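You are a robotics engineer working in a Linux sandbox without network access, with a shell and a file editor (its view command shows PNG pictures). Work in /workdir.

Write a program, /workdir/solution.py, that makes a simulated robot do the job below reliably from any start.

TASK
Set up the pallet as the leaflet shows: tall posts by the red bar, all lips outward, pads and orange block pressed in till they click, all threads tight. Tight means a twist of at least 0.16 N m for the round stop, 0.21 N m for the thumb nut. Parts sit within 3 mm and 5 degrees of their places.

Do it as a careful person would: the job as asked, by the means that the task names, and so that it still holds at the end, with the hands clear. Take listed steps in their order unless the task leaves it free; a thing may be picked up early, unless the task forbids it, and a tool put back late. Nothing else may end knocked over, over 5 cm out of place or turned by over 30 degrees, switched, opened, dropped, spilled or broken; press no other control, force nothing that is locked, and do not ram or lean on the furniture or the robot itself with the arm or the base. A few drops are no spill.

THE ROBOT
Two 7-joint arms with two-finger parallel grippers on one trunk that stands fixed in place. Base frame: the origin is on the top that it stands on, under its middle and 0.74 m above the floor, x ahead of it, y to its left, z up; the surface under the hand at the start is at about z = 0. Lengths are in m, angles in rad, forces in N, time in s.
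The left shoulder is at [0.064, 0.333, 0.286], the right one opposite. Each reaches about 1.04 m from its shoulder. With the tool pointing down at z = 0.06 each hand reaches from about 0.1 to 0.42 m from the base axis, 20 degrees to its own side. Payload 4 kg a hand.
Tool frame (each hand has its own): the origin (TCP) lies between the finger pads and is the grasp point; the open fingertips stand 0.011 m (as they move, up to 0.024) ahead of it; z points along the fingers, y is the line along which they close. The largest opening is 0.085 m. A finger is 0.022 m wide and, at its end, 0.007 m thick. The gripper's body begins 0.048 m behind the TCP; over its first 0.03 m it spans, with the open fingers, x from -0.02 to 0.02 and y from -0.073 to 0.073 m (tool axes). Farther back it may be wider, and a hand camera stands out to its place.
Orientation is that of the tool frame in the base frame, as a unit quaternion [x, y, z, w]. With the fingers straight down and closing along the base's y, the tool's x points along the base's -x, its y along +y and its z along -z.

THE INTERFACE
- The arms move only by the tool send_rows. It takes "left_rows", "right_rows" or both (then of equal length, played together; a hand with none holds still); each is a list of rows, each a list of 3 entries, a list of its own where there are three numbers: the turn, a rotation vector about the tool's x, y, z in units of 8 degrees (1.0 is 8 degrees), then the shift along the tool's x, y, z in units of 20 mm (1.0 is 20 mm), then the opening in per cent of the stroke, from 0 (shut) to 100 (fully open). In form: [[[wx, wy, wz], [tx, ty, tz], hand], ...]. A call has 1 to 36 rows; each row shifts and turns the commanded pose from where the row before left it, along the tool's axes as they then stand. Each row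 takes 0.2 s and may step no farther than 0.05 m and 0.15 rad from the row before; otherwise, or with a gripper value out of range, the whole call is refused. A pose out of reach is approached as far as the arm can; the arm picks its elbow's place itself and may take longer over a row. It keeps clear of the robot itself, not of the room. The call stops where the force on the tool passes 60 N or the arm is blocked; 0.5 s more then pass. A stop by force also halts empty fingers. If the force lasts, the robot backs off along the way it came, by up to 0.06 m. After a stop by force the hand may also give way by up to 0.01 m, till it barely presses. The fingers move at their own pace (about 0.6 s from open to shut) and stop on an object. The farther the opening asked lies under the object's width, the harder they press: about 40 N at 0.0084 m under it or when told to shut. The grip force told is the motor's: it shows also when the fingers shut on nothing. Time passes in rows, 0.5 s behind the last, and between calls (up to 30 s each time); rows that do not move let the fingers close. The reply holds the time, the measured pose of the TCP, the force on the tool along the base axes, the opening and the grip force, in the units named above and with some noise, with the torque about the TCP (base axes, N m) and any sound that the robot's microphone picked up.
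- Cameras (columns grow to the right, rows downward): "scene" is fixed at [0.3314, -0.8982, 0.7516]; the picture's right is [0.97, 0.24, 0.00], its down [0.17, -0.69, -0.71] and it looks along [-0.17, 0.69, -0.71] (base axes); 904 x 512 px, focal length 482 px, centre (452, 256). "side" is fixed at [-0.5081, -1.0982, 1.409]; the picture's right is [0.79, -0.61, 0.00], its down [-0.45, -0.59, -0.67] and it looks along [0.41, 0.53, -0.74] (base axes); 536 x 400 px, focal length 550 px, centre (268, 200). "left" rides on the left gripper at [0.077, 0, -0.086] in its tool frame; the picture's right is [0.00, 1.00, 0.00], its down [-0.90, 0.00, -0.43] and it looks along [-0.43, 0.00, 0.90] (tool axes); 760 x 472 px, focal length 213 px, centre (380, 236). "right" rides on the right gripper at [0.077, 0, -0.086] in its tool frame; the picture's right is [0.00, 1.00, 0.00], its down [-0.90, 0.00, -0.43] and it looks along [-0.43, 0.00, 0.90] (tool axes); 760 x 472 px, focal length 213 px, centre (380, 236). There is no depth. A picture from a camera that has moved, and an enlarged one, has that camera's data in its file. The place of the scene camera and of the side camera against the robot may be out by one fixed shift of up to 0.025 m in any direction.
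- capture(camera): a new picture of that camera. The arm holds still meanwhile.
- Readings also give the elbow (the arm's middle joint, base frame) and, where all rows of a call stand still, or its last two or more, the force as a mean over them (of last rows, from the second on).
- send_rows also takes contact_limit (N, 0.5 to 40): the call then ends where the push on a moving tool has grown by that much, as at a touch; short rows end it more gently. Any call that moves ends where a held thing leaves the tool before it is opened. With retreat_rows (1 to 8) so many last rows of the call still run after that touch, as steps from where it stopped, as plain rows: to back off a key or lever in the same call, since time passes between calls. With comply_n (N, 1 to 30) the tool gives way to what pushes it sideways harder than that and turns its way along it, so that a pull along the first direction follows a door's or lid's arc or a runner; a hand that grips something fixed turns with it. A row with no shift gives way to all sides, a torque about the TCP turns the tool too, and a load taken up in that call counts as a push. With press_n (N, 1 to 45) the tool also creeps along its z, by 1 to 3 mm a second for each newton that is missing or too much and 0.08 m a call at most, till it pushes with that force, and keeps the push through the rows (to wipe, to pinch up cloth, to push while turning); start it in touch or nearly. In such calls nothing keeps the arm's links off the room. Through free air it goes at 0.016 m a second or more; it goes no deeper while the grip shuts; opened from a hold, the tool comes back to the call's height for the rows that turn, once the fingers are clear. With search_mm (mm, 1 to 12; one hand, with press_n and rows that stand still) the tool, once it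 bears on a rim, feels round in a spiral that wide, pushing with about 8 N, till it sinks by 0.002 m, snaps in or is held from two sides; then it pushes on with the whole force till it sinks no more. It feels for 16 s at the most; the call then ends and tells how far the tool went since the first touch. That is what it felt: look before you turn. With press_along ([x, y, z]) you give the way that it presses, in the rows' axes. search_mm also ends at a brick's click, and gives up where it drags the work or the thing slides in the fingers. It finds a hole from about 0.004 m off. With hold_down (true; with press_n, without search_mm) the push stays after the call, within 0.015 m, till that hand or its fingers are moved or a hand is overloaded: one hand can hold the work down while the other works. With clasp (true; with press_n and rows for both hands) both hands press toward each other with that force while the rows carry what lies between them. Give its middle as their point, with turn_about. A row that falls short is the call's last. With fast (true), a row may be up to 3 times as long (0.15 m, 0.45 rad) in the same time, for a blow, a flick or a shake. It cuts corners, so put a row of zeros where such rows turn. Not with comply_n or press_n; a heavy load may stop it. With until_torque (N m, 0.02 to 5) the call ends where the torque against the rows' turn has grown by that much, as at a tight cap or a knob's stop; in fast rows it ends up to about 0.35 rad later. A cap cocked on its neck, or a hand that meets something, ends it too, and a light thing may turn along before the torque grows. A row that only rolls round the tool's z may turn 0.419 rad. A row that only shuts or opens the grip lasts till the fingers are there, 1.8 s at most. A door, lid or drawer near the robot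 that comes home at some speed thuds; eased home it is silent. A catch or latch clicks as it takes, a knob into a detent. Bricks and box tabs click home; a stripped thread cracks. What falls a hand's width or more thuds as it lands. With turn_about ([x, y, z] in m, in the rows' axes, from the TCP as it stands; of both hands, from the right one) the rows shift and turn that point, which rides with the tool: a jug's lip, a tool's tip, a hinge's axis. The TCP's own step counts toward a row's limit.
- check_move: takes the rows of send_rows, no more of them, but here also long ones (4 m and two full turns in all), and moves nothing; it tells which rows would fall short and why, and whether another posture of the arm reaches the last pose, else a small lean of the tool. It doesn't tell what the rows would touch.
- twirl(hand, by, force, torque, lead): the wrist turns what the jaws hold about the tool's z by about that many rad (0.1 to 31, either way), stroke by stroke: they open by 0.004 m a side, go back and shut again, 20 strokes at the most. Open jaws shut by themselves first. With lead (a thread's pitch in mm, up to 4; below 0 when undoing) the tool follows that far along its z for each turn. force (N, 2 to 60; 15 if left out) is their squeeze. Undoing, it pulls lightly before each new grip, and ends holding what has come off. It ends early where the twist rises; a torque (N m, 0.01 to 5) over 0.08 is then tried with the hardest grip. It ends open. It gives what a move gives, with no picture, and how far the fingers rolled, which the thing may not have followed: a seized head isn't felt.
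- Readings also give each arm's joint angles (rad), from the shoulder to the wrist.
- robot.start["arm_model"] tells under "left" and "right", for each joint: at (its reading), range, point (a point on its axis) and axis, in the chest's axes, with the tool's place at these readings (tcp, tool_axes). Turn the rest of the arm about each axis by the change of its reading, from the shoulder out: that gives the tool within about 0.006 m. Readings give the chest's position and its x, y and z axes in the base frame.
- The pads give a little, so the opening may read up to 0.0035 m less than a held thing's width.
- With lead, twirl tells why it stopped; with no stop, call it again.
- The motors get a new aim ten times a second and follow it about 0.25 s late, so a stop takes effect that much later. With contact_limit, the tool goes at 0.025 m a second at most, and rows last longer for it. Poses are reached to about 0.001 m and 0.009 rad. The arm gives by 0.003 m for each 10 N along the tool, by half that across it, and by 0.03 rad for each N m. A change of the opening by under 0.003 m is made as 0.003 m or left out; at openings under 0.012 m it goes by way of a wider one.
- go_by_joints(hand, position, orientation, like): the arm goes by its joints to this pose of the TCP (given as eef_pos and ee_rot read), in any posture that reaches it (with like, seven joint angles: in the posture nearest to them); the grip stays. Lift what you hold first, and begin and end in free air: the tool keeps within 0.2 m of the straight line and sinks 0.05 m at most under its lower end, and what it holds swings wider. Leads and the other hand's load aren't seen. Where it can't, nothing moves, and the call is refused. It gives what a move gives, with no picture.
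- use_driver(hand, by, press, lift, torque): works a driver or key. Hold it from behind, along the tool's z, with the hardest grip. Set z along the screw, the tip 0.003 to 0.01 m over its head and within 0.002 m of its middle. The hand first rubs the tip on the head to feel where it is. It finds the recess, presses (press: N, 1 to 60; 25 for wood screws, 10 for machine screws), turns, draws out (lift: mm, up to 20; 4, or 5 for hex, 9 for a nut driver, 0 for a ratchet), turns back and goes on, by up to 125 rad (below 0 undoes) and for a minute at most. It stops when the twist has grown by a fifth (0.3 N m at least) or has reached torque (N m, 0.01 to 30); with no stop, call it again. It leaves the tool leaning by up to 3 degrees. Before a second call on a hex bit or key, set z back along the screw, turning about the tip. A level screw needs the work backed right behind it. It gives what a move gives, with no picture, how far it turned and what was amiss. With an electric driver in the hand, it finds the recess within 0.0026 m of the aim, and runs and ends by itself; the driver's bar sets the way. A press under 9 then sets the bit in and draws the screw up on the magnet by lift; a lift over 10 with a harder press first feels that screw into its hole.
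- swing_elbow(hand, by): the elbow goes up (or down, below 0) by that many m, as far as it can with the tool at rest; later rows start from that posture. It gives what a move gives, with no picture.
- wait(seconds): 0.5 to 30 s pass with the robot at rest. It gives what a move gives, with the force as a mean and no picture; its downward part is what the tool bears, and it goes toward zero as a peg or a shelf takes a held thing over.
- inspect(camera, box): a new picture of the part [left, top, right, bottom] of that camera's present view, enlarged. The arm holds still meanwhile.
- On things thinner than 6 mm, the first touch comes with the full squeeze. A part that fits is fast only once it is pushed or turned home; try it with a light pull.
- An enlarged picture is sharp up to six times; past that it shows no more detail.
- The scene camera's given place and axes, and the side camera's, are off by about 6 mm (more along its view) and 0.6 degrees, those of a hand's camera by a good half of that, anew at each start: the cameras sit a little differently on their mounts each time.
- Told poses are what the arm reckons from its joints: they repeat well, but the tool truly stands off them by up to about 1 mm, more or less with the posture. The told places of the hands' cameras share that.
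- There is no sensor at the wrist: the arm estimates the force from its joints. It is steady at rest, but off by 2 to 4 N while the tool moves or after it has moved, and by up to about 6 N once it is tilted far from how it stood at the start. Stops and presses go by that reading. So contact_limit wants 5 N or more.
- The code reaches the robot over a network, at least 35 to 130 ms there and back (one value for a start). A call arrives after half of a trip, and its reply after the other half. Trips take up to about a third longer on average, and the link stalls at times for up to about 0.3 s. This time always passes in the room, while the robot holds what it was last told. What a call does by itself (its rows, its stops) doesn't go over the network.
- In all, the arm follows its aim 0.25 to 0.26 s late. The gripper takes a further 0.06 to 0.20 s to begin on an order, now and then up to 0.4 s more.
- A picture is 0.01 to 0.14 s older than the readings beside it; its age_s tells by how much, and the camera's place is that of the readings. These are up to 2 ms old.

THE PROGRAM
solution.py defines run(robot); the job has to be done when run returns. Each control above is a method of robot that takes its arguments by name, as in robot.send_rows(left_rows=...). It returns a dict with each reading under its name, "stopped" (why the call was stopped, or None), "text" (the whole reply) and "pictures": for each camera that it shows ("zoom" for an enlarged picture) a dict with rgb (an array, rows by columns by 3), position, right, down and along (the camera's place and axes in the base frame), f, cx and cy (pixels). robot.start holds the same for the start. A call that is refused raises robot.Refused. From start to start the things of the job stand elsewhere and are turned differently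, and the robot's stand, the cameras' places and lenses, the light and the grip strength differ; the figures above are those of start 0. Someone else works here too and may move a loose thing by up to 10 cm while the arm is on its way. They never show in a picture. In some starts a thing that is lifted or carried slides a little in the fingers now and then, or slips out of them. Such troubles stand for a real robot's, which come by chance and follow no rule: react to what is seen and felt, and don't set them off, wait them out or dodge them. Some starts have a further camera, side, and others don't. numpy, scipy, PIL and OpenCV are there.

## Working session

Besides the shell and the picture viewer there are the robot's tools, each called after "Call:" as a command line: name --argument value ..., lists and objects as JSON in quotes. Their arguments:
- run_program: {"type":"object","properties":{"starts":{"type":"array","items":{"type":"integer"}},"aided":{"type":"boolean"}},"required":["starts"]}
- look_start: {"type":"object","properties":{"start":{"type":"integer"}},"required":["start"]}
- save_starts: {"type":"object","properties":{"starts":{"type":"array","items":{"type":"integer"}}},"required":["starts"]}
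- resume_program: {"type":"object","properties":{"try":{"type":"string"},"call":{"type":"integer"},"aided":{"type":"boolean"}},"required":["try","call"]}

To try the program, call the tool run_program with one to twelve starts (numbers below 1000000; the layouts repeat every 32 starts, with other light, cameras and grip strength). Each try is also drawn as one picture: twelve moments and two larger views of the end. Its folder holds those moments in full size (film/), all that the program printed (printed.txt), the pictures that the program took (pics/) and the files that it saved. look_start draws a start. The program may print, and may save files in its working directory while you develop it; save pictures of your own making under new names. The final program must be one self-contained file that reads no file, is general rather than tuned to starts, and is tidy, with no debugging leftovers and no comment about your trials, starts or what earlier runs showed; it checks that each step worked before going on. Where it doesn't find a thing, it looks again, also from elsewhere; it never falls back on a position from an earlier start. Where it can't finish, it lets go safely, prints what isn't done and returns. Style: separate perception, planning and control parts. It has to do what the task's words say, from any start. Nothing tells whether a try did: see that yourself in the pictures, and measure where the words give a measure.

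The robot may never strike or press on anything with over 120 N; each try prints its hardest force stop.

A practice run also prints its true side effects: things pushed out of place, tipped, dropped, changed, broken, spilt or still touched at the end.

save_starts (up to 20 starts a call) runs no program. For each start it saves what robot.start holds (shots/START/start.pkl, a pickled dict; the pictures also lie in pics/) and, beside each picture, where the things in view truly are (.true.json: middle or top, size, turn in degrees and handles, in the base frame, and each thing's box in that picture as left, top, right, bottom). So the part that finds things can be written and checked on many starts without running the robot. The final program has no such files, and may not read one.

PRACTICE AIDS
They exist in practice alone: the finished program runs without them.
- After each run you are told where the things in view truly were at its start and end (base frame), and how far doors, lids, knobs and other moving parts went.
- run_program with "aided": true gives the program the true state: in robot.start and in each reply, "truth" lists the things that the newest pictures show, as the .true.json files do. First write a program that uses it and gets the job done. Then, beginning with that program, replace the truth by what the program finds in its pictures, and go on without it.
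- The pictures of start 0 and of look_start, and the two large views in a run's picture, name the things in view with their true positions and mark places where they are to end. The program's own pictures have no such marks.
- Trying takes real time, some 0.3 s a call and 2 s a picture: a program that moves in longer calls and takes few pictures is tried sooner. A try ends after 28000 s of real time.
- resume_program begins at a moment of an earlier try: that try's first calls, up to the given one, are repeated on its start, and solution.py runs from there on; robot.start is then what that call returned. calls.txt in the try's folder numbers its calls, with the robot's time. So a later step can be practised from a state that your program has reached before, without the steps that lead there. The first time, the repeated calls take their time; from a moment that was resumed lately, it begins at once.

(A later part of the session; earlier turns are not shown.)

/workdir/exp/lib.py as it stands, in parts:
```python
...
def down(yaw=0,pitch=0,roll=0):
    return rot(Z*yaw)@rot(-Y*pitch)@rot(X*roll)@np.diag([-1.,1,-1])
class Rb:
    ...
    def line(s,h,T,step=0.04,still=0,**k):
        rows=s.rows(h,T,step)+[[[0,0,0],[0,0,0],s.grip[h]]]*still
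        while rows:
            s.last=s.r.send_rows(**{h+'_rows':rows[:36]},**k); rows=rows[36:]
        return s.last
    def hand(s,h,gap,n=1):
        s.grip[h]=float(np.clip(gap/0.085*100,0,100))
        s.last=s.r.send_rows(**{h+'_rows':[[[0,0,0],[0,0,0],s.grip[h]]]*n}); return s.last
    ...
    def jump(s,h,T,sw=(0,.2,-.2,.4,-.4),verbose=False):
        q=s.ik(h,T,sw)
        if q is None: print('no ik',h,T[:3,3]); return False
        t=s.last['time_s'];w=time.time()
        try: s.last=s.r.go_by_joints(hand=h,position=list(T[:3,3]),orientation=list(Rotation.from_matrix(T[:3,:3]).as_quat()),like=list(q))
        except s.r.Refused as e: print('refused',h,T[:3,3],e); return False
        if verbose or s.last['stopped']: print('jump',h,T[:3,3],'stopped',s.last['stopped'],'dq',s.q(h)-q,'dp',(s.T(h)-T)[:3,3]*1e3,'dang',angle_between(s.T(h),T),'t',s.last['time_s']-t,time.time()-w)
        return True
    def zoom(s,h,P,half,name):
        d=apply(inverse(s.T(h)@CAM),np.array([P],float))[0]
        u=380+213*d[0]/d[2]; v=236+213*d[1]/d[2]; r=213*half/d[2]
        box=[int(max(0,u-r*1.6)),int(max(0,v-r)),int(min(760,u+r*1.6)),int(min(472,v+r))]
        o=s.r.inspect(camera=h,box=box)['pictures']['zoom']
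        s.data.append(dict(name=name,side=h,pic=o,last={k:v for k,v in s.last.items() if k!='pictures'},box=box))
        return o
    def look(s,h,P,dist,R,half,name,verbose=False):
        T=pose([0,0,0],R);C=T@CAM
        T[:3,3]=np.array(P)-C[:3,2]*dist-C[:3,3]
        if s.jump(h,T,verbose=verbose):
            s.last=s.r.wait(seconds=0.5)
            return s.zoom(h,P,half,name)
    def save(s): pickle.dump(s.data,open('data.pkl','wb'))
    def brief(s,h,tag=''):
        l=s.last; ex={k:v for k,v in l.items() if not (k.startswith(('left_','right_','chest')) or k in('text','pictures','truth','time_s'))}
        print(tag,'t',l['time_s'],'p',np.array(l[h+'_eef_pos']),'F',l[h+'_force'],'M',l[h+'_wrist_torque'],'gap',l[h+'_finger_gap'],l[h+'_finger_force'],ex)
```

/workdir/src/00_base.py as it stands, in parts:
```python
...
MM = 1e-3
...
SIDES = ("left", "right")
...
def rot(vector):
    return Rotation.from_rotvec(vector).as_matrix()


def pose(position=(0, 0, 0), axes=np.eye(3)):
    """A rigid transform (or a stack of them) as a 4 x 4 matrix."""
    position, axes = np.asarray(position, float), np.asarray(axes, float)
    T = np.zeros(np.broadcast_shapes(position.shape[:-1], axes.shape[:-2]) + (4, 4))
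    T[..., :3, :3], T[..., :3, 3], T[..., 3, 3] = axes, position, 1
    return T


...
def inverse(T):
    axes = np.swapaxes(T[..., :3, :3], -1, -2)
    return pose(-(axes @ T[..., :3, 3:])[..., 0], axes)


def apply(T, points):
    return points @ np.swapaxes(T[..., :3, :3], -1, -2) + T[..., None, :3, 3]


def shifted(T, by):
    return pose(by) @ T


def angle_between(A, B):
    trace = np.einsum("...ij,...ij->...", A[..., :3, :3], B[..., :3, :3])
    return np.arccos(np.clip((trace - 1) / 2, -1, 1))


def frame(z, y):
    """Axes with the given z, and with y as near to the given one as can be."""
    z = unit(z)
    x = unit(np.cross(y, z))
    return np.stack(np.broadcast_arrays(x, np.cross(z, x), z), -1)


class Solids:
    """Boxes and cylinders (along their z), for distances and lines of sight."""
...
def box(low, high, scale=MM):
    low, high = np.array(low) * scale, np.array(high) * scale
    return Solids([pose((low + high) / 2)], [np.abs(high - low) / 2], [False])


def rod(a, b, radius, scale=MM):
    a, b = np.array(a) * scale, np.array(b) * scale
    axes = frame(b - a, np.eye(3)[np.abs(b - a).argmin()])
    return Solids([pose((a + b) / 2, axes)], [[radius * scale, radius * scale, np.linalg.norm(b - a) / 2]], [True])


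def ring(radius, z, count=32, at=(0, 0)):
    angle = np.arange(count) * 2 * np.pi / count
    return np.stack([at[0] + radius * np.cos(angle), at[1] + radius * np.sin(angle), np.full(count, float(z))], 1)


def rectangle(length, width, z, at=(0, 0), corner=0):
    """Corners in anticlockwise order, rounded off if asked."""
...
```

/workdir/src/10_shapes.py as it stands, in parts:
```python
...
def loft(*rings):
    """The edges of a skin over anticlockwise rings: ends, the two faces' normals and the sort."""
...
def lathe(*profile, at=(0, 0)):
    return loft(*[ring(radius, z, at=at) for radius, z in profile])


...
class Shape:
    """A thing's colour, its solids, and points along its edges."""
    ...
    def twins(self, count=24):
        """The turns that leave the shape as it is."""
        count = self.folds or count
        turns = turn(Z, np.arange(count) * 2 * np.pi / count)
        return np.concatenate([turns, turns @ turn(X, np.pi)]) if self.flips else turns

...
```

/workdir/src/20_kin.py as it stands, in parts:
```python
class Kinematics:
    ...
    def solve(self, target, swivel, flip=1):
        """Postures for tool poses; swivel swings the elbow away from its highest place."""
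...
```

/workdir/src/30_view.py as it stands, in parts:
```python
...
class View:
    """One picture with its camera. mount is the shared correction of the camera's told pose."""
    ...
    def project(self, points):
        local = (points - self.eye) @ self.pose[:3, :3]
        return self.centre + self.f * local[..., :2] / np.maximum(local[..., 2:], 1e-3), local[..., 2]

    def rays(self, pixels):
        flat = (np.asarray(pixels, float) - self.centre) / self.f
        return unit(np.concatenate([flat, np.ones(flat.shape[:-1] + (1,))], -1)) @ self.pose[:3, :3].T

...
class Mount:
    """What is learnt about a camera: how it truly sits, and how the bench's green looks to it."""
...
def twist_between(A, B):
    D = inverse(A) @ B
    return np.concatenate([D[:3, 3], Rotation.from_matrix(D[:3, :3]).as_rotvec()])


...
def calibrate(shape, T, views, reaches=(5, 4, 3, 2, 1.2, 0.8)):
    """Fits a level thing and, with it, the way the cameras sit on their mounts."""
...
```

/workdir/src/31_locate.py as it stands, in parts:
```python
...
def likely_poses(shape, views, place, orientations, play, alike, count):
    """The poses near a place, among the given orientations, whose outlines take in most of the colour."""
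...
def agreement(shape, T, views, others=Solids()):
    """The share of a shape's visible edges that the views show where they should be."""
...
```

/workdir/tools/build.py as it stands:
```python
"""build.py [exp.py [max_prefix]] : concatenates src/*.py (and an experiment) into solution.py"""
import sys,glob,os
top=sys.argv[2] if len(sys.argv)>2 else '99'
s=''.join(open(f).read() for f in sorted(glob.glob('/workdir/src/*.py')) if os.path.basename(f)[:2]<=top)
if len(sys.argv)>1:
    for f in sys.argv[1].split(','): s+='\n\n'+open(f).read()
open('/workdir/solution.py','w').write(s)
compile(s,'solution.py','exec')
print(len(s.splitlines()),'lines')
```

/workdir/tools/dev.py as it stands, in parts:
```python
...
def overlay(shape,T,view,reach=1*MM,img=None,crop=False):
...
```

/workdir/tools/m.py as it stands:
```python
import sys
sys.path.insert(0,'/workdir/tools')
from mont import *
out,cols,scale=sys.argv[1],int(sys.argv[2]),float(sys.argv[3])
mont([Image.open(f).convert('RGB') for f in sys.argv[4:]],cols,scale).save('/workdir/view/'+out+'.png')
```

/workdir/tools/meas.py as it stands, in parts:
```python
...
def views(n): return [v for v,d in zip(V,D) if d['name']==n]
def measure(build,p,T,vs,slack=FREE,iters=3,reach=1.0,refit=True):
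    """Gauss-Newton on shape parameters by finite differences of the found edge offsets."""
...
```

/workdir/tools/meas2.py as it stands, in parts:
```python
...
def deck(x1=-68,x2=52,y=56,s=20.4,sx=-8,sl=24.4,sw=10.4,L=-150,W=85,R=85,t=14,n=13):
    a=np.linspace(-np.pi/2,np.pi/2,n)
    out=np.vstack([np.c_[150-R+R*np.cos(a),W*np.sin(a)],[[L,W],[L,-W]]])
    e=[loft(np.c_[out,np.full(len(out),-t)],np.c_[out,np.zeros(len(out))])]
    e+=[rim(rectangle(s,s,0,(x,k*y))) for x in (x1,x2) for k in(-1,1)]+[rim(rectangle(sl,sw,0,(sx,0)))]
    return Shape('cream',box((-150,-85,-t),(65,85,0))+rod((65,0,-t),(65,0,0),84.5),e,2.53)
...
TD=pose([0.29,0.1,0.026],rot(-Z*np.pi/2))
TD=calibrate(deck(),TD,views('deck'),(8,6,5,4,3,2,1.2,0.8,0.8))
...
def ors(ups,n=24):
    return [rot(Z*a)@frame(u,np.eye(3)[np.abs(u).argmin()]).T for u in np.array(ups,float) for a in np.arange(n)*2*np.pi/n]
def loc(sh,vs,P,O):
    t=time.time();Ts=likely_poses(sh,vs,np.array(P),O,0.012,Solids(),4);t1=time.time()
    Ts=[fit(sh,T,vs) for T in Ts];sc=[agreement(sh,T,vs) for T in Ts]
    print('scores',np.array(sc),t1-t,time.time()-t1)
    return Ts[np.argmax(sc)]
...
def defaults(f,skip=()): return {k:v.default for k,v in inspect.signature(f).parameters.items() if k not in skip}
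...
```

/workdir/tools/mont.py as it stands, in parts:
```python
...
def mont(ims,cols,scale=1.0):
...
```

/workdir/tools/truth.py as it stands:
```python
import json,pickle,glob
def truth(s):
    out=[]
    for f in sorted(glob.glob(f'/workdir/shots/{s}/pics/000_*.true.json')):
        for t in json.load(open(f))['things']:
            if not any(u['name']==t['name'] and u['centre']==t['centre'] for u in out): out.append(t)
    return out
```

View /workdir/start0/pics/000_scene.png

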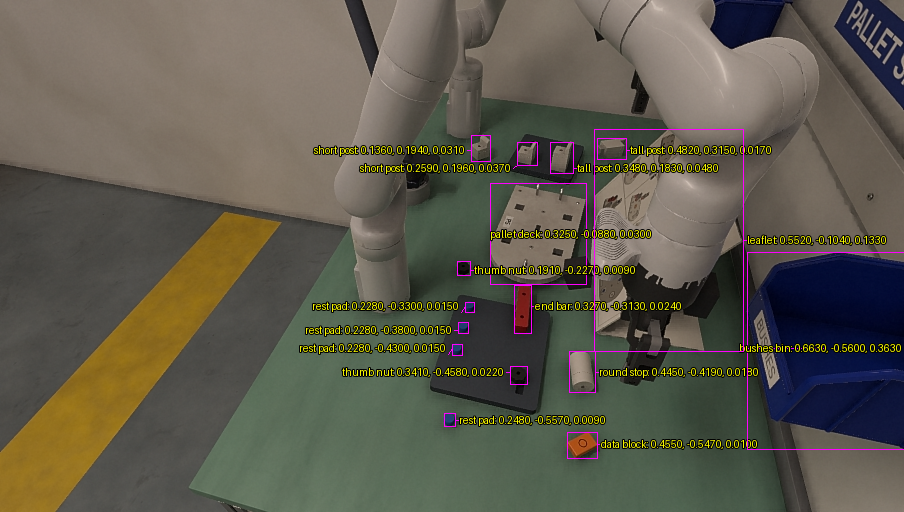

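```bash
cd /workdir && python3 -c "
import sys;sys.path.insert(0,'tools')
from truth import *
import json
print(json.dumps(json.load(open('shots/1/pics/000_scene.true.json')))[:2500])
for s in range(32):
    print(s,[(t['name'][:9],[round(x,2) for x in t['centre'][:2]]) for t in truth(s) if 'deck' in t['name'] or 'board' in t['name'] or 'holder' in t['name']])
"; ls runs/006_start14 runs/006_start14/* | head -30; cat exp/e2.py
```

```text
{"time_s": 0.0, "things": [{"name": "pallet deck", "centre": [0.25, 0.089, 0.03], "size": [0.3, 0.17, 0.059], "yaw": 6.0, "tilt": 0, "foot_top_z": [0.0, 0.059], "box": [400, 170, 518, 333]}, {"name": "tall post", "centre": [0.387, 0.444, 0.048], "size": [0.034, 0.038, 0.084], "yaw": -93.0, "tilt": 0, "foot_top_z": [0.006, 0.09], "box": [300, 97, 330, 137]}, {"name": "tall post", "centre": [0.385, 0.235, 0.042], "size": [0.034, 0.038, 0.084], "yaw": -125.0, "tilt": 0, "foot_top_z": [0.0, 0.084], "box": [402, 132, 429, 171]}, {"name": "short post", "centre": [0.202, 0.416, 0.031], "size": [0.034, 0.038, 0.062], "yaw": -144.0, "tilt": 0, "foot_top_z": [0.0, 0.062], "box": [279, 194, 307, 224]}, {"name": "short post", "centre": [0.263, 0.242, 0.031], "size": [0.034, 0.038, 0.062], "yaw": -104.0, "tilt": 0, "foot_top_z": [0.0, 0.062], "box": [377, 192, 404, 226]}, {"name": "end bar", "centre": [0.355, -0.088, 0.024], "size": [0.024, 0.1, 0.02], "yaw": -96.0, "tilt": 0, "foot_top_z": [0.013, 0.034], "box": [555, 197, 588, 249]}, {"name": "rest pad", "centre": [0.156, -0.082, 0.009], "size": [0.018, 0.018, 0.018], "yaw": -41.0, "tilt": 0, "foot_top_z": [0.0, 0.018], "box": [532, 316, 542, 327]}, {"name": "rest pad", "centre": [0.258, -0.126, 0.015], "size": [0.018, 0.018, 0.018], "yaw": -96.0, "tilt": 0, "foot_top_z": [0.006, 0.024], "box": [571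, 271, 581, 282]}, {"name": "rest pad", "centre": [0.137, -0.133, 0.009], "size": [0.018, 0.018, 0.018], "yaw": -61.0, "tilt": 0, "foot_top_z": [0.0, 0.018], "box": [555, 335, 566, 346]}, {"name": "rest pad", "centre": [0.071, -0.144, 0.009], "size": [0.018, 0.018, 0.018], "yaw": 160.0, "tilt": 0, "foot_top_z": [0.0, 0.018], "box": [551, 373, 562, 383]}, {"name": "data block", "centre": [0.28, -0.377, 0.01], "size": [0.04, 0.024, 0.02], "yaw": 70.0, "tilt": 0, "foot_top_z": [0.0, 0.02], "box": [698, 298, 725, 322]}, {"name": "round stop", "centre": [0.345, -0.14, 0.031], "size": [0.035, 0.035, 0.06], "yaw": 147.0, "tilt": 90, "foot_top_z": [0.01, 0.053], "box": [580, 217, 615, 253]}, {"name": "thumb nut", "centre": [0.228, -0.349, 0.009], "size": [0.028, 0.028, 0.017], "yaw": -116.0, "tilt": 0, "foot_top_z": [0.0, 0.017], "box": [680, 324, 698, 340]}, {"name": "thumb nut", "centre": [0.411, -0.322, 0.009], "size": [0.028, 0.028, 0.017], "yaw": 165.0, "tilt": 0, "foot_top_z": [0.0, 0.017], "box": [688, 229, 705, 244]}, {"name": "leaflet", "centre": [0.587, 0.11, 0.133], "size": [0.42, 0.193, 0.265], "yaw": -91.0, "tilt": 0,
0 [('pallet de', [0.33, -0.09])]
1 [('pallet de', [0.25, 0.09]), ('pad board', [0.32, -0.16])]
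2 [('pallet de', [0.28, 0.21]), ('post hold', [0.31, 0.48]), ('pad board', [0.29, -0.1])]
3 [('pallet de', [0.32, -0.17]), ('post hold', [0.29, 0.09])]
4 [('pallet de', [0.23, 0.16]), ('pad board', [0.24, -0.15])]
5 [('pallet de', [0.31, 0.12]), ('post hold', [0.29, 0.39])]
6 [('pallet de', [0.23, 0.11])]
7 [('pallet de', [0.23, -0.0])]
8 [('pallet de', [0.24, 0.1])]
9 [('pallet de', [0.25, 0.09])]
10 [('pallet de', [0.24, 0.01])]
11 [('pallet de', [0.17, -0.15])]
12 [('pallet de', [0.28, 0.11])]
13 [('pallet de', [0.26, -0.15]), ('post hold', [0.29, 0.09])]
14 [('pallet de', [0.29, 0.1])]
15 [('pallet de', [0.32, 0.21]), ('post hold', [0.28, 0.49])]
16 [('pallet de', [0.3, -0.02])]
17 [('pallet de', [0.22, -0.13])]
18 [('pallet de', [0.24, 0.1])]
19 [('pallet de', [0.22, -0.09])]
20 [('pallet de', [0.17, 0.04])]
21 [('pallet de', [0.17, 0.11])]
22 [('pallet de', [0.24, -0.13])]
23 [('pallet de', [0.35, -0.26]), ('pad board', [0.16, 0.06]), ('post hold', [0.22, -0.53])]
24 [('pallet de', [0.18, -0.07])]
25 [('pallet de', [0.29, 0.03])]
26 [('pallet de', [0.33, -0.19])]
27 [('pallet de', [0.2, 0.07])]
28 [('pallet de', [0.34, -0.27]), ('pad board', [0.16, 0.06]), ('post hold', [0.16, -0.54])]
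29 [('pallet de', [0.35, -0.05])]
30 [('pallet de', [0.27, -0.02])]
31 [('pallet de', [0.33, 0.22])]
runs/006_start14/calls.txt
runs/006_start14/data.pkl
runs/006_start14/film.png
runs/006_start14/printed.txt
runs/006_start14/solution.py

runs/006_start14:
calls.txt
data.pkl
film
film.png
pics
printed.txt
solution.py

runs/006_start14/film:
00_0s.png
01_35s.png
02_77s.png
03_125s.png
04_164s.png
05_205s.png
06_232s.png
07_286s.png
08_338s.png
09_423s.png
10_508s.png
11_602s.png

runs/006_start14/pics:
def run(robot):
    b=Rb(robot)
    b.jump('left',pose([0.35,0.45,0.35],down(0.6)))
    b.jump('right',pose([0.35,-0.3,0.35],down(0.6)))
    D=[0.29,0.1,0.025]
    def orbit(h,P,dist,half,name,views):
        for yaw,pitch,roll in views: b.look(h,P,dist,down(yaw,pitch,roll),half,name)
    V=((0,0.1,0),(0.8,0.1,0),(1.5,-0.2,0),(2.4,-0.5,0),(-0.8,0.1,0),(-1.5,-0.2,0),(0,-0.43,0.45),(0,-0.43,-0.45))
    orbit('right',D,0.3,0.13,'deck',V)
    orbit('right',[0.29,0.228,0.04],0.22,0.05,'studs',((1.5,0.3,0),(0.6,0.3,0),(0,0.3,0)))
    orbit('right',[0.29,-0.02,0.03],0.2,0.04,'stud',((1.5,0.3,0),(0,0.4,0)))
    W=((0,0.1,0),(0.9,0.25,0),(1.8,0.1,0),(-0.9,0.1,0),(-1.8,0.1,0))
    orbit('right',[0.312,-0.151,0.024],0.24,0.06,'bar',W)
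    orbit('right',[0.404,-0.116,0.018],0.22,0.04,'stop',W)
    orbit('right',[0.42,-0.257,0.009],0.2,0.025,'nut',W)
    orbit('right',[0.338,-0.417,0.01],0.2,0.03,'block',W[2:]+((0,-0.4,0),))
    orbit('right',[0.278,-0.221,0.014],0.35,0.13,'board',((1.8,-0.1,0),(-1.8,-0.1,0),(3.1,-0.1,0)))
    orbit('right',[0.153,-0.255,0.009],0.22,0.02,'pad',((3.1,0.2,0),(2.2,0.3,0),(-2.2,0.3,0),(-1.5,0.3,0)))
    b.jump('right',pose([0.35,-0.3,0.35],down(0.6)))
    orbit('left',D,0.3,0.13,'deck',V)
    b.jump('left',pose([0.35,0.45,0.3],down(0.6)))
    orbit('left',[0.436,0.387,0.017],0.24,0.05,'tall_lying',((-1.8,0.1,0),(-0.9,0.1,0),(0,0,0),(0.9,0.1,0),(-2.7,0,0)))
    orbit('left',[0.299,0.54,0.042],0.26,0.05,'tall',((-1.8,0.3,0),(-0.9,0.1,0),(0,0.1,0),(-2.7,0.3,0),(2.7,0.3,0)))
    orbit('left',[0.137,0.448,0.019],0.26,0.05,'short',((3.1,0.1,0),(-2.3,0.2,0),(-1.6,0.2,0)))
    b.jump('left',pose([0.35,0.45,0.35],down(0.6)))
    orbit('left',[0.295,0.37,0.018],0.35,0.12,'holder',((3.1,0.0,0),(-2.3,0.0,0),(-1.5,0,0)))
    # the right gripper, seen by the left camera
    b.jump('left',pose([0.3,0.33,0.33],down(-1.5,1.0)))
    for gap in (0.085,0.03):
      b.hand('right',gap)
      for yaw in (0.1,1.67):
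        b.jump('right',pose([0.3,-0.2,0.15],down(yaw)))
        b.look('left',[0.3,-0.2,0.28],0.5,down(-np.pi/2,1.12),0.18,'gripper')
    b.zoom('left',[0.0,0,0.1],0.15,'pole')
    b.save()
```

```bash
cd /workdir && cat > /tmp/t1.py <<'E'
from meas2 import *
ims=[v.rgb for v in views('studs')+views('stud')]+[v.rgb for v in views('nut')[:4]]
mont(ims,3,0.75).save('view/a.png')
print(TD)
E
PYTHONPATH=$PYTHONPATH:tools python3 /tmp/t1.py; cat tools/mont.py
```

```text
[[ 0.004  1.    -0.     0.29 ]
 [-1.     0.004  0.     0.1  ]
 [ 0.     0.     1.     0.025]
 [ 0.     0.     0.     1.   ]]
import pickle,sys,numpy as np
from PIL import Image
def mont(ims,cols,scale=1.0):
    ims=[Image.fromarray(i) if isinstance(i,np.ndarray) else i for i in ims]
    ims=[i.resize((int(i.width*scale),int(i.height*scale)),Image.LANCZOS) for i in ims]
    w=max(i.width for i in ims);h=max(i.height for i in ims)
    rows=(len(ims)+cols-1)//cols
    M=Image.new('RGB',(w*cols,h*rows))
    for k,i in enumerate(ims): M.paste(i,((k%cols)*w,(k//cols)*h))
    return M
```

View /workdir/view/a.png

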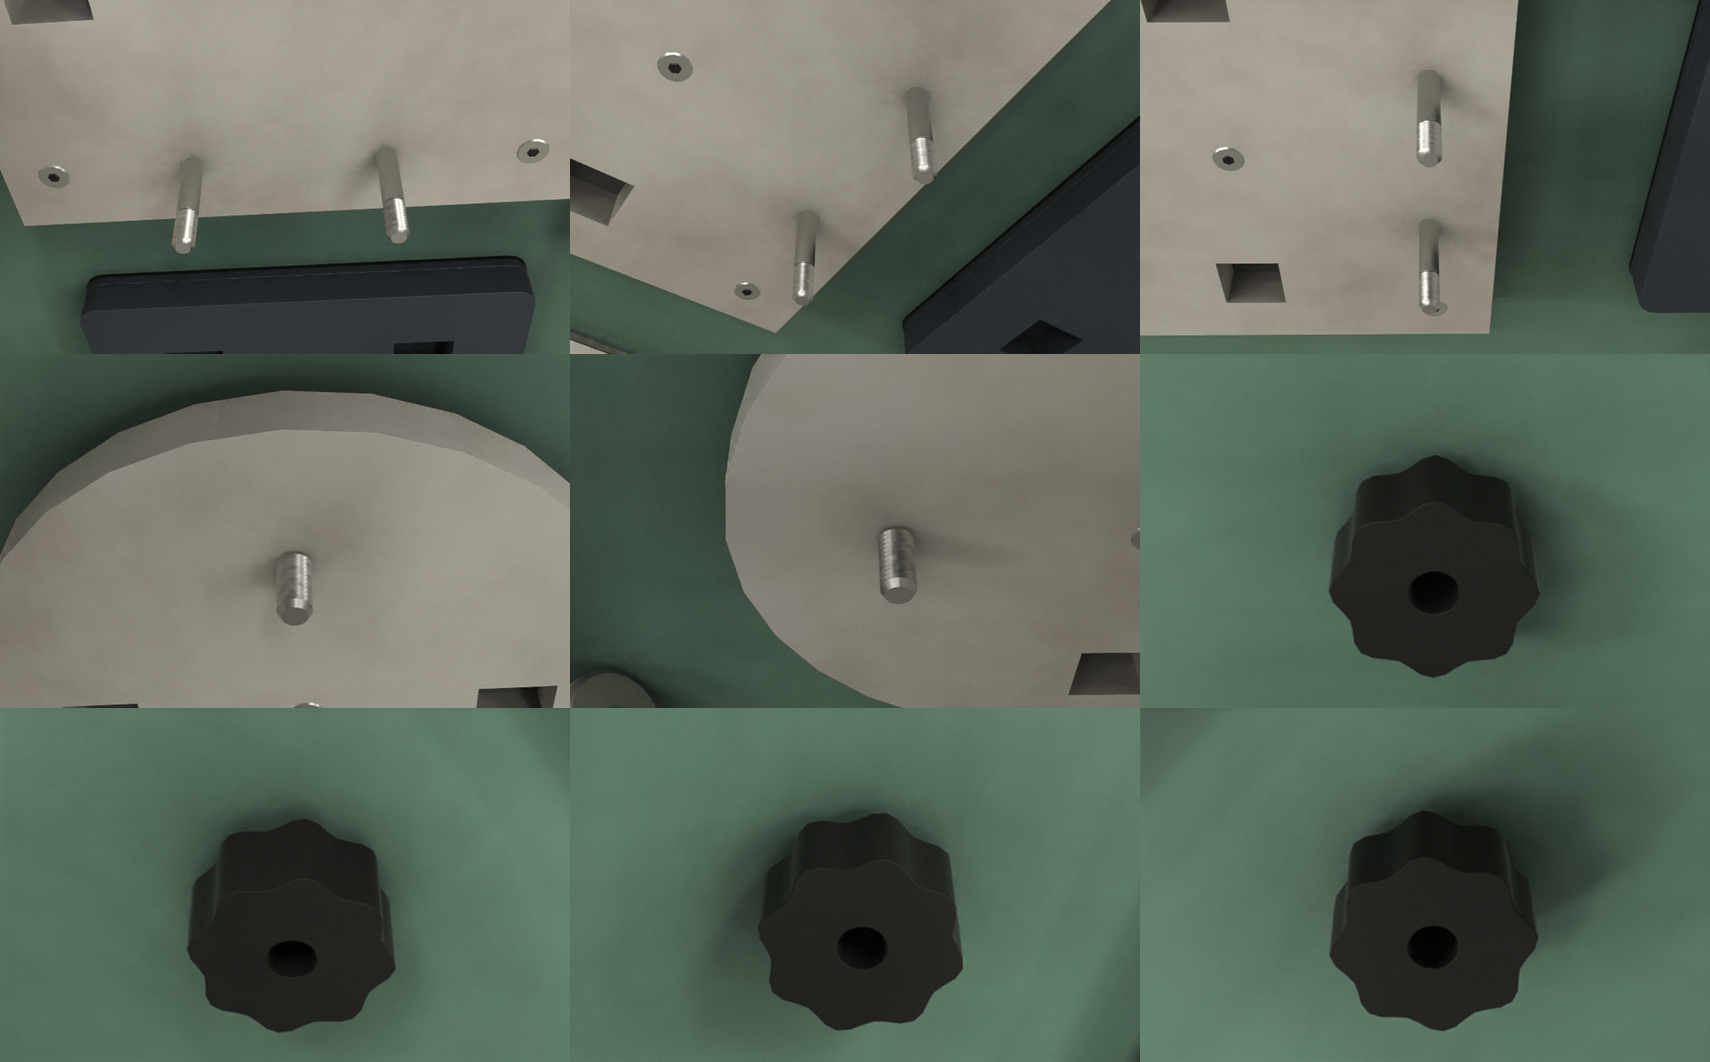

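```bash
cd /workdir && cat > /tmp/t1.py <<'E'
from meas2 import *
vs=views('studs')+views('stud')
def tri(items):
    A=np.zeros((3,3));b=np.zeros(3)
    for v,px in items:
        # correct each view by its own deck fit
        Tv=fit(deck(),TD,[v],(1.5,1,0.7),slack=(0.0005,)*3+(1e-4,)*3)
        I=inverse(Tv);r=I[:3,:3]@v.rays(np.array(px)/0.75);e=apply(I,v.eye[None])[0]
        P=np.eye(3)-np.outer(r,r);A+=P;b+=P@e
    return np.linalg.solve(A,b)*1e3
print('A tip',tri(zip(vs,[(183,246),(233,297),(290,307)])),'base',tri(zip(vs,[(193,163),(237,217),(289,226)])))
print('B tip',tri(zip(vs,[(399,236),(354,176),(290,158)])),'base',tri(zip(vs,[(385,153),(347,94),(289,77)])))
print('C tip',tri(zip(vs[3:],[(295,262),(329,241)])),'base',tri(zip(vs[3:],[(295,208),(327,183)])))
def nut(R=13,w=1.0,h=17,r=3.2):
    a=np.arange(48)*2*np.pi/48; o=(R+w*np.cos(8*a))[:,None]*np.c_[np.cos(a),np.sin(a)]
    return Shape('black',rod((0,0,-8),(0,0,8),12.5),[loft(np.c_[o,np.full(48,-h/2)],np.c_[o,np.full(48,h/2)]),rim(ring(r,h/2,16)),rim(ring(r,-h/2,16)[::-1])],1.53,folds=8,flips=True)
v2=views('nut');T=loc(nut(),v2,[0.42,-0.257,0.009],ors([Z],48)[:6])
p,T=measure(nut,defaults(nut),T,v2,reach=1.5,iters=4);print(agreement(nut(**p),T,v2))
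ims=[overlay(nut(**p),T,v2[1])]
for v in (vs[0],vs[2],vs[3]):
    im=v.rgb.copy();Tv=fit(deck(),TD,[v],(1.5,1,0.7),slack=(0.0005,)*3+(1e-4,)*3)
    for (x,y,r,zs) in ((-128,28,3,(0,20,32,33.5)),(-128,-28,3,(0,20,32,33.5)),(112,0,4,(0,13,14))):
        for z in zs:
            for q in v.project(apply(Tv,ring(r,z,24,(x,y))*MM))[0]: cv2.circle(im,tuple(np.round(q*16).astype(int).tolist()),10,(255,0,0),-1,cv2.LINE_AA,4)
    ims.append(im)
mont(ims,2).save('view/a.png')
E
PYTHONPATH=$PYTHONPATH:tools python3 /tmp/t1.py
```

```text
A tip [-128.268   28.088   31.901] base [-128.121   28.391   -0.203]
B tip [-128.151  -27.884   32.267] base [-128.376  -27.689   -0.866]
C tip [111.732  -0.142  16.058] base [111.722  -0.17   -0.412]
scores [0.666] 0.08844876289367676 0.0571444034576416
{'R': '12.98~0.03', 'w': '0.78~0.03', 'h': '14.87~0.33', 'r': '3.39~0.04'}
pose [ 419.613 -257.03     9.25 ] [-0.286  0.084 89.003]
0.6743598464258652
```

View /workdir/view/a.png

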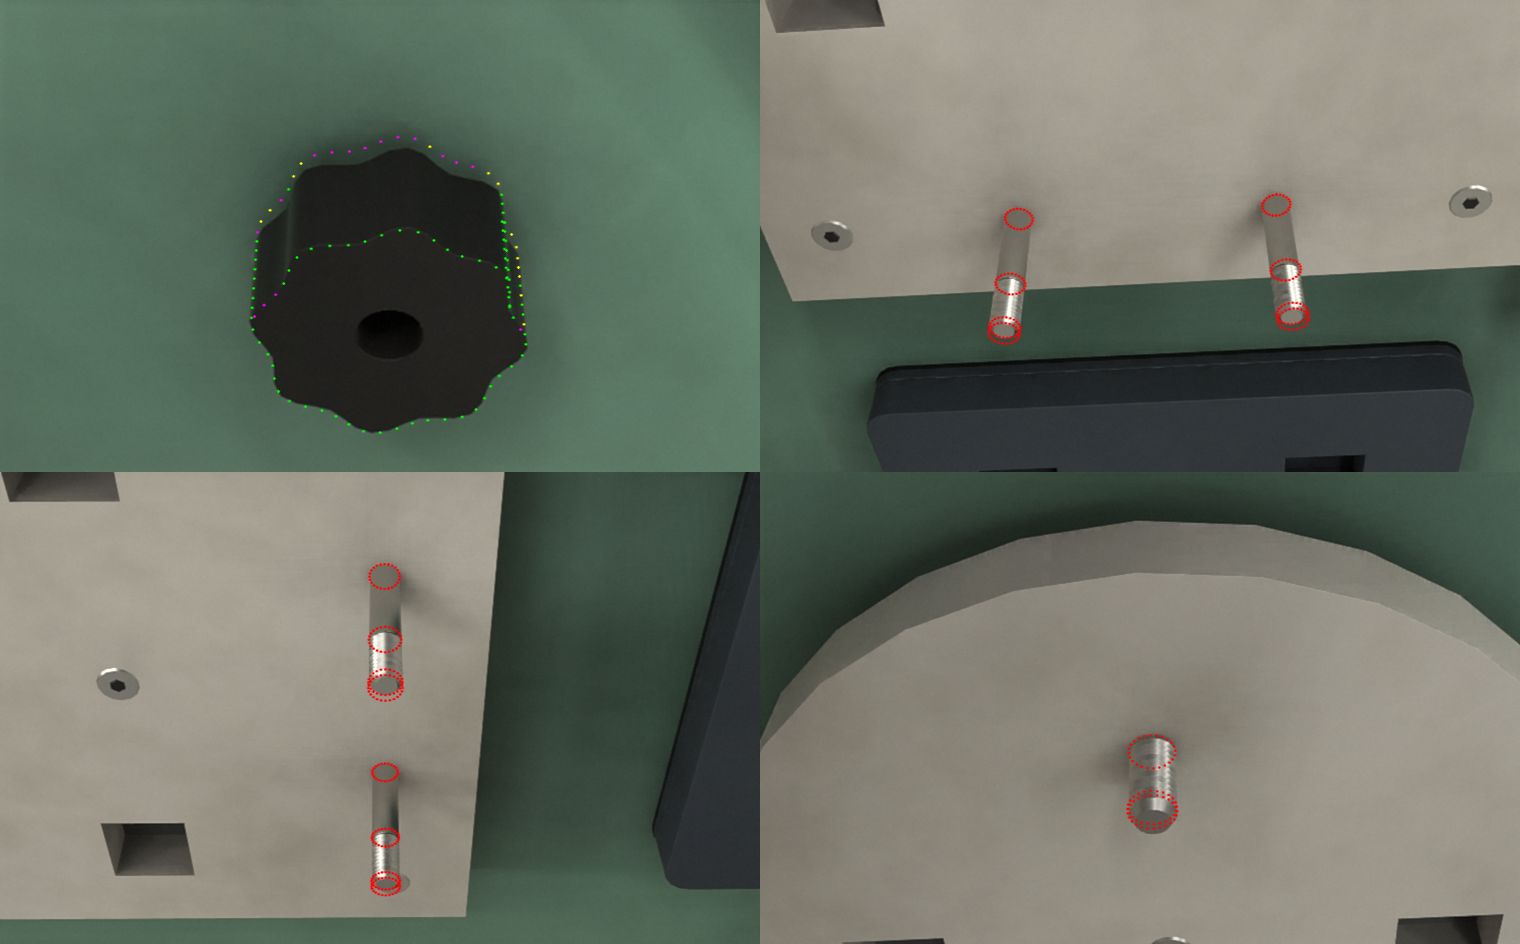

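```bash
cd /workdir && python3 -c "
import sys;sys.path.insert(0,'tools')
from truth import *
for s in (12,13,26):
    print(s)
    for t in truth(s):
        if 'bin' not in t['name']: print('  ',t['name'],t['centre'],t['yaw'],t['tilt'])
"; python3 tools/m.py a 2 0.9 shots/12/pics/000_scene.png shots/13/pics/000_scene.png shots/26/pics/000_scene.png shots/26/pics/000_right.png
```

```text
12
   pallet deck [0.283, 0.106, 0.03] -84.0 0
   tall post [0.488, 0.356, 0.042] 49.0 0
   tall post [0.441, 0.423, 0.042] 92.0 0
   short post [0.324, 0.507, 0.031] -18.0 0
   short post [0.231, 0.324, 0.037] -86.0 0
   end bar [0.357, -0.126, 0.024] -1.0 0
   rest pad [0.094, -0.049, 0.009] 108.0 0
   rest pad [0.148, -0.138, 0.009] 88.0 0
   rest pad [0.104, -0.213, 0.009] 58.0 9
   rest pad [0.374, -0.327, 0.009] 153.0 0
   data block [0.338, -0.267, 0.016] -93.0 0
   round stop [0.134, -0.227, 0.017] -64.0 90
   thumb nut [0.432, -0.296, 0.009] -59.0 0
   thumb nut [0.307, -0.37, 0.009] 40.0 0
   leaflet [0.548, 0.023, 0.133] -104.0 0
13
   pallet deck [0.255, -0.149, 0.03] -16.0 0
   tall post [0.334, 0.206, 0.042] -2.0 0
   tall post [0.464, 0.059, 0.042] 90.0 0
   short post [0.111, 0.077, 0.031] -170.0 0
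   short post [0.245, 0.045, 0.037] -90.0 0
   end bar [0.32, -0.433, 0.024] -90.0 0
   rest pad [0.232, -0.301, 0.009] -92.0 0
   rest pad [0.228, -0.48, 0.015] -90.0 0
   rest pad [0.228, -0.53, 0.015] -90.0 0
   rest pad [0.087, -0.556, 0.009] -36.0 0
   data block [0.441, -0.562, 0.01] -52.0 0
   round stop [0.156, -0.521, 0.018] 15.0 90
   thumb nut [0.299, -0.646, 0.009] 138.0 0
   thumb nut [0.377, -0.335, 0.009] 176.0 0
   post holder [0.29, 0.09, 0.009] -90.0 0
   leaflet [0.584, -0.244, 0.133] -100.0 0
26
   pallet deck [0.326, -0.189, 0.03] -102.0 0
   tall post [0.333, 0.241, 0.042] 145.0 0
   tall post [0.326, 0.037, 0.048] -93.0 0
   short post [0.133, 0.083, 0.031] -60.0 0
   short post [0.171, -0.122, 0.031] 136.0 0
   end bar [0.38, -0.413, 0.024] 71.0 0
   rest pad [0.248, -0.425, 0.015] -84.0 0
   rest pad [0.138, -0.483, 0.009] 43.0 0
   rest pad [0.064, -0.481, 0.009] -8.0 0
   rest pad [0.052, -0.57, 0.009] -123.0 0
   data block [0.113, -0.642, 0.01] 90.0 0
   round stop [0.471, -0.719, 0.018] -65.0 90
   thumb nut [0.142, -0.217, 0.009] -8.0 0
   thumb nut [0.18, -0.388, 0.009] -100.0 0
   leaflet [0.595, -0.237, 0.133] -90.0 0
```

View /workdir/view/a.png

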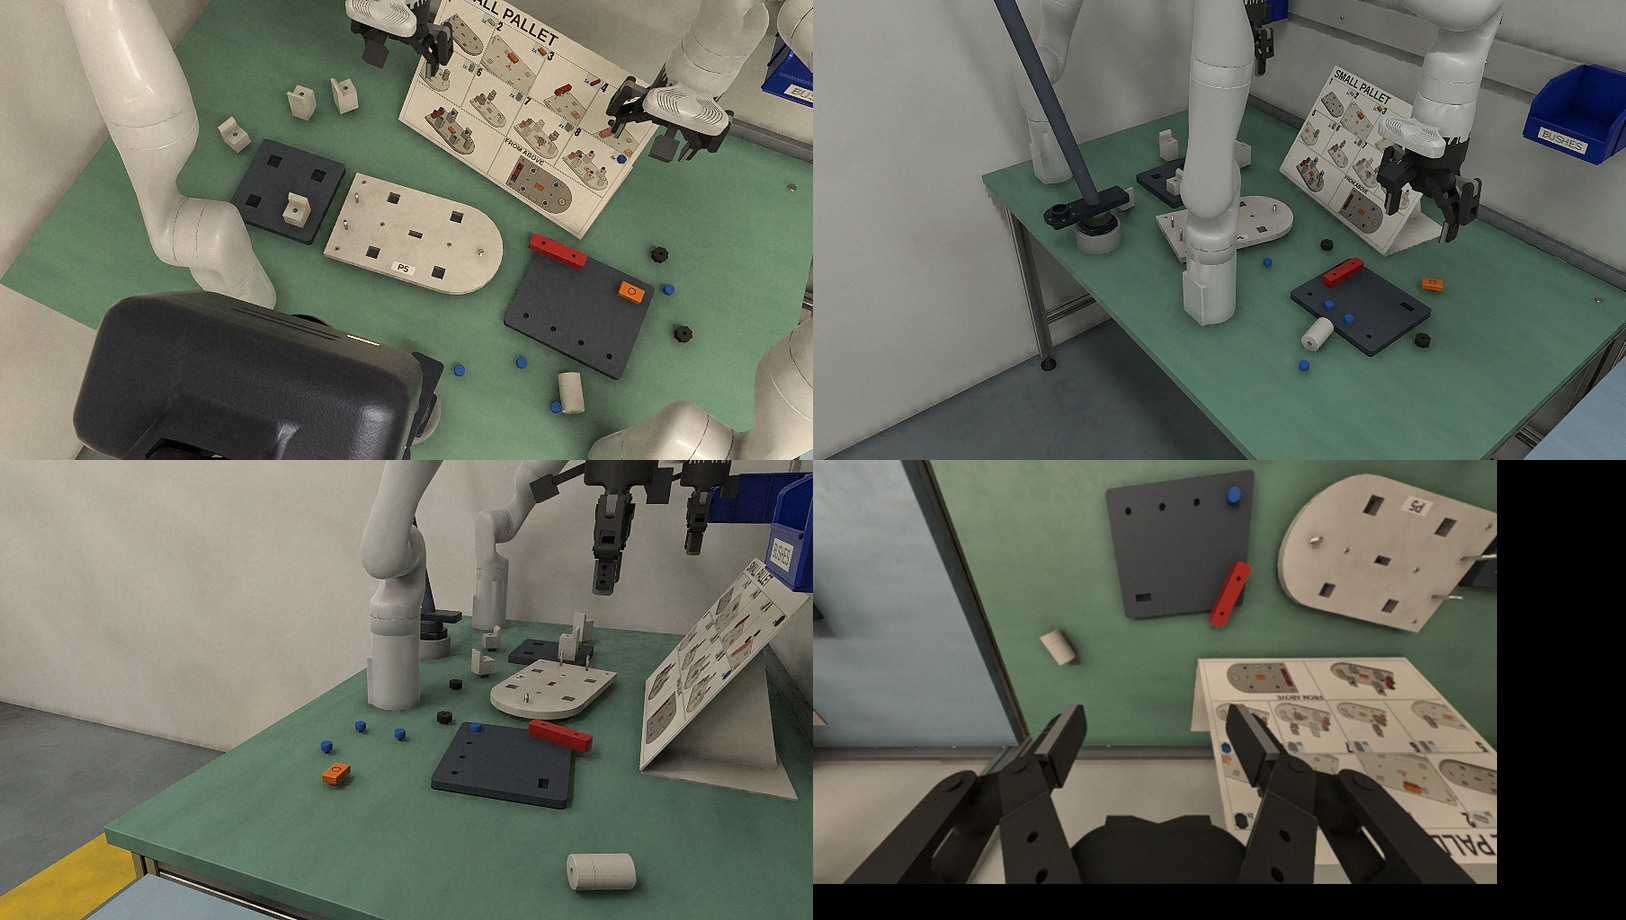

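```bash
cd /workdir && cat > src/11_parts.py <<'E'


def deck_shape():
    angle = np.linspace(-np.pi / 2, np.pi / 2, 13)
    outline = np.vstack([np.column_stack([65 + 85 * np.cos(angle), 85 * np.sin(angle)]), [(-150, 85), (-150, -85)]])
    edges = [loft(*[np.column_stack([outline, np.full(len(outline), z)]) for z in (-14, 0)]),
             rim(rectangle(24.4, 10.4, 0, (-8, 0)))]
    edges += [rim(rectangle(20.4, 20.4, 0, (x, y))) for x in (-68, 52) for y in (-56, 56)]
    return Shape("cream", box((-150, -85, -14), (65, 85, 0)) + rod((65, 0, -14), (65, 0, 0), 84.5), edges, 2.5)


def post_shape(height):
    profile = np.array([(-19, 0), (19, 0), (19, height + 20), (14, height + 20), (9, height + 13.5), (9, height),
                        (-19, height)])
    edges = [loft(*[np.column_stack([np.full(len(profile), x), profile]) for x in (-17, 17)]),
             loft(rectangle(16.6, 16.6, -12), rectangle(20, 20, -10.3), rectangle(20, 20, 0)),
             rim(ring(4.2, height, 16, (0, -3)))]
    solids = (box((-17, -19, 0), (17, 19, height)) + box((-17, 9, height - 2), (17, 19, height + 14))
              + box((-17, 14, height), (17, 19, height + 20)) + box((-9.5, -9.5, -12), (9.5, 9.5, 2)))
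    return Shape("cream", solids, edges)


def pad_shape():
    edges = [lathe((3, -8), (4, -7), (4, 0), (9, 0), (9, 9), (8, 10))]
    return Shape("blue", rod((0, 0, 0), (0, 0, 10), 9) + rod((0, 0, -8), (0, 0, 2), 4), edges, 1, folds=0)


def block_shape():
    edges = [loft(rectangle(38, 22, 0, corner=0.5), rectangle(40, 24, 1, corner=1.5),
                  rectangle(40, 24, 11, corner=1.5), rectangle(38, 22, 12, corner=0.5)),
             loft(rectangle(24, 10, -8), rectangle(24, 10, 0)), rim(ring(6.6, 12, 24))]
    return Shape("orange", box((-20, -12, 0), (20, 12, 12)) + box((-12, -5, -8), (12, 5, 2)), edges, folds=2)


def bar_shape():
    edges = [loft(rectangle(24, 100, -10, corner=4), rectangle(24, 100, 10, corner=4))]
    edges += [rim(ring(3.6, 10 * up, 16, (0, y))[::up]) for up in (1, -1) for y in (28, -28)]
    return Shape("red", box((-12, -49.5, -10), (12, 49.5, 10)), edges, folds=2, flips=True)


def stop_shape():
    edges = [lathe((17.5, 0), (17.5, 57.7), (15.2, 60)), rim(ring(4.3, 0, 16)[::-1]), rim(ring(5, 60, 16))]
    return Shape("cream", rod((0, 0, 0), (0, 0, 60), 17.5), edges, folds=0)


def nut_shape():
    lobes = 13 + 0.9 * np.cos(np.arange(48) * np.pi / 3)
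    edges = [loft(ring(lobes, 5, 48), ring(lobes, 17, 48)), lathe((7, 0), (7, 5)),
             rim(ring(3.3, 17, 16)), rim(ring(3.3, 0, 16)[::-1])]
    return Shape("black", rod((0, 0, 5), (0, 0, 17), 13.2) + rod((0, 0, 0), (0, 0, 7), 7), edges, folds=8)


DECK = deck_shape()
SHAPES = {"block": block_shape(), "bar": bar_shape(), "nut": nut_shape(), "stop": stop_shape(),
          "tall post": post_shape(52), "short post": post_shape(30), "pad": pad_shape()}
E
cat >> exp/lib.py <<'E'
    # ---- helpers for the mechanical experiments
    def setup(s):
        s.M={h:Mount() for h in SIDES}
        try: 
            st=pickle.load(open('/workdir/exp/state.pkl','rb'))
        except Exception: st=None
        return st
    def view(s,h,P,half,name): return View(s.zoom(h,P,half,name),s.M[h])
    def orbit(s,h,P,dist,half,name,vs):
        out=[]
        for yaw,pitch,roll in vs:
            o=s.look(h,P,dist,down(yaw,pitch,roll),half,name)
            if o is not None: out.append(View(o,s.M[h]))
        return out
    def still(s,h,n,**k):
        s.last=s.r.send_rows(**{h+'_rows':[[[0,0,0],[0,0,0],s.grip[h]]]*n},**k); return s.last
def ors(ups,n=24):
    return [rot(Z*a)@frame(u,np.eye(3)[np.abs(u).argmin()]).T for u in np.array(ups,float) for a in np.arange(n)*2*np.pi/n]
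def loc(sh,vs,P,O):
    Ts=likely_poses(sh,vs,np.array(P),O,0.012,Solids(),4)
    Ts=[fit(sh,T,vs) for T in Ts];sc=[agreement(sh,T,vs) for T in Ts]
    T=Ts[np.argmax(sc)];print('loc',np.array(sc),T[:3,3]*1e3,Rotation.from_matrix(T[:3,:3]).as_euler('xyz',degrees=True))
    return T
def eul(T): return (T[:3,3]*1e3).round(2),Rotation.from_matrix(T[:3,:3]).as_euler('xyz',degrees=True).round(2)
E
cat > exp/e3.py <<'E'
def pick(b,h,name,P,ups,G,width,yawpref,half):
    sh=SHAPES[name]
    vs=b.orbit(h,P,0.2,half,name,((yawpref,0.1,0),(yawpref+1.2,0.1,0)))
    T=loc(sh,vs,P,ors(ups))
    c=T@sh.twins()@G; c=c[c[:,2,2]<-0.9]; g=c[angle_between(c,pose(axes=down(yawpref))).argmin()]
    g=pose(g[:3,3],frame(-Z,g[:3,1]))
    b.hand(h,width+0.016); b.jump(h,shifted(g,0.08*Z)); b.line(h,g,0.02); b.brief(h,'at grasp')
    b.hand(h,0); b.brief(h,'shut')
    held=inverse(b.T(h))@T
    b.line(h,shifted(g,0.10*Z),0.02); b.brief(h,'lifted')
    v=b.view(h,apply(b.T(h)@held,sh.middle[None])[0],0.045,name+'_held')
    T2=fit(sh,b.T(h)@held,[v],(2,1.2,0.7),slack=(0.002,)*3+(0.03,)*3)
    print('held',eul(held),'seen',eul(inverse(b.T(h))@T2),agreement(sh,T2,[v]))
    return held
def run(robot):
    b=Rb(robot);b.setup();h='right'
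    b.jump('left',pose([0.35,0.5,0.35],down(0.6)))
    b.jump(h,pose([0.35,-0.3,0.35],down(0.6)))
    V=((0,0.1,0),(1.5,-0.2,0),(2.4,-0.5,0),(-1.5,-0.2,0),(0,-0.43,0.45),(0,-0.43,-0.45))
    vs=b.orbit(h,[0.29,0.1,0.025],0.3,0.13,'deck',V)
    D=calibrate(DECK,pose([0.29,0.1,0.026],rot(-Z*np.pi/2)),vs,(8,6,5,4,3,2,1.2,0.8,0.8)); print('deck',eul(D),twist_between(np.eye(4),b.M[h].error)*1e3)
    def goal(name,seat,held,yaw):
        c=D@seat@SHAPES[name].twins()@inverse(held); c=c[c[:,2,2]<-0.9]
        return c[angle_between(c,pose(axes=down(yaw))).argmin()]
    # block
    held=pick(b,h,'block',[0.338,-0.417,0.01],[Z],pose([0,0,0.025],down(0)),0.024,0.8,0.03)
    g=goal('block',pose([-0.008,0,0]),held,0.8)
    b.jump(h,shifted(g,0.08*Z)); b.line(h,shifted(g,0.012*Z),0.02); b.still(h,3); b.brief(h,'hover'); print('goal',eul(g))
    b.view(h,(D@[-0.008,0,0,1])[:3],0.07,'block_hover')
    b.still(h,10,press_n=8); b.brief(h,'press8'); print(b.last['text'])
    b.still(h,10,press_n=20); b.brief(h,'press20')
    b.still(h,10,press_n=35); b.brief(h,'press35')
    b.view(h,(D@[-0.008,0,0,1])[:3],0.07,'block_in')
    b.hand(h,0.04); b.line(h,shifted(g,0.1*Z),0.02); b.brief(h,'left')
    # bar
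    held=pick(b,h,'bar',[0.312,-0.151,0.024],[Z],pose([0,0,0.018],down(np.pi/2)),0.024,0.8,0.06)
    g=goal('bar',pose([-0.128,0,0.01]),held,0.8)
    b.jump(h,shifted(g,0.1*Z)); b.line(h,shifted(g,0.036*Z),0.02); b.still(h,3); b.brief(h,'hover'); print('goal',eul(g))
    b.view(h,(D@[-0.128,0,0.03,1])[:3],0.07,'bar_hover')
    b.still(h,15,press_n=8); b.brief(h,'press8')
    b.still(h,15,press_n=8); b.brief(h,'press8')
    b.view(h,(D@[-0.128,0,0.03,1])[:3],0.07,'bar_in')
    b.hand(h,0.04); b.line(h,shifted(g,0.1*Z),0.02); b.brief(h,'left')
    # nut
    held=pick(b,h,'nut',[0.42,-0.257,0.009],[Z],pose([0,0,0.027],down(0)),0.028,0.8,0.025)
    g=goal('nut',pose([-0.128,-0.028,0.02]),held,0.8)
    b.jump(h,shifted(g,0.1*Z)); b.line(h,shifted(g,0.016*Z),0.02); b.still(h,3); b.brief(h,'hover'); print('goal',eul(g))
    b.view(h,(D@[-0.128,-0.028,0.03,1])[:3],0.05,'nut_hover')
    b.still(h,10,press_n=6); b.brief(h,'press6')
    b.view(h,(D@[-0.128,-0.028,0.03,1])[:3],0.05,'nut_on')
    for k in range(4):
        b.last=robot.twirl(hand=h,by=31 if k else 6.3,force=15,torque=0.3,lead=1.0); b.brief(h,'twirl'); print(b.last['text'][:600])
        b.view(h,(D@[-0.128,-0.028,0.03,1])[:3],0.05,'nut_tw')
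    b.save()
E
python3 tools/build.py exp/lib.py,exp/e3.py
```

```text
821 lines
```

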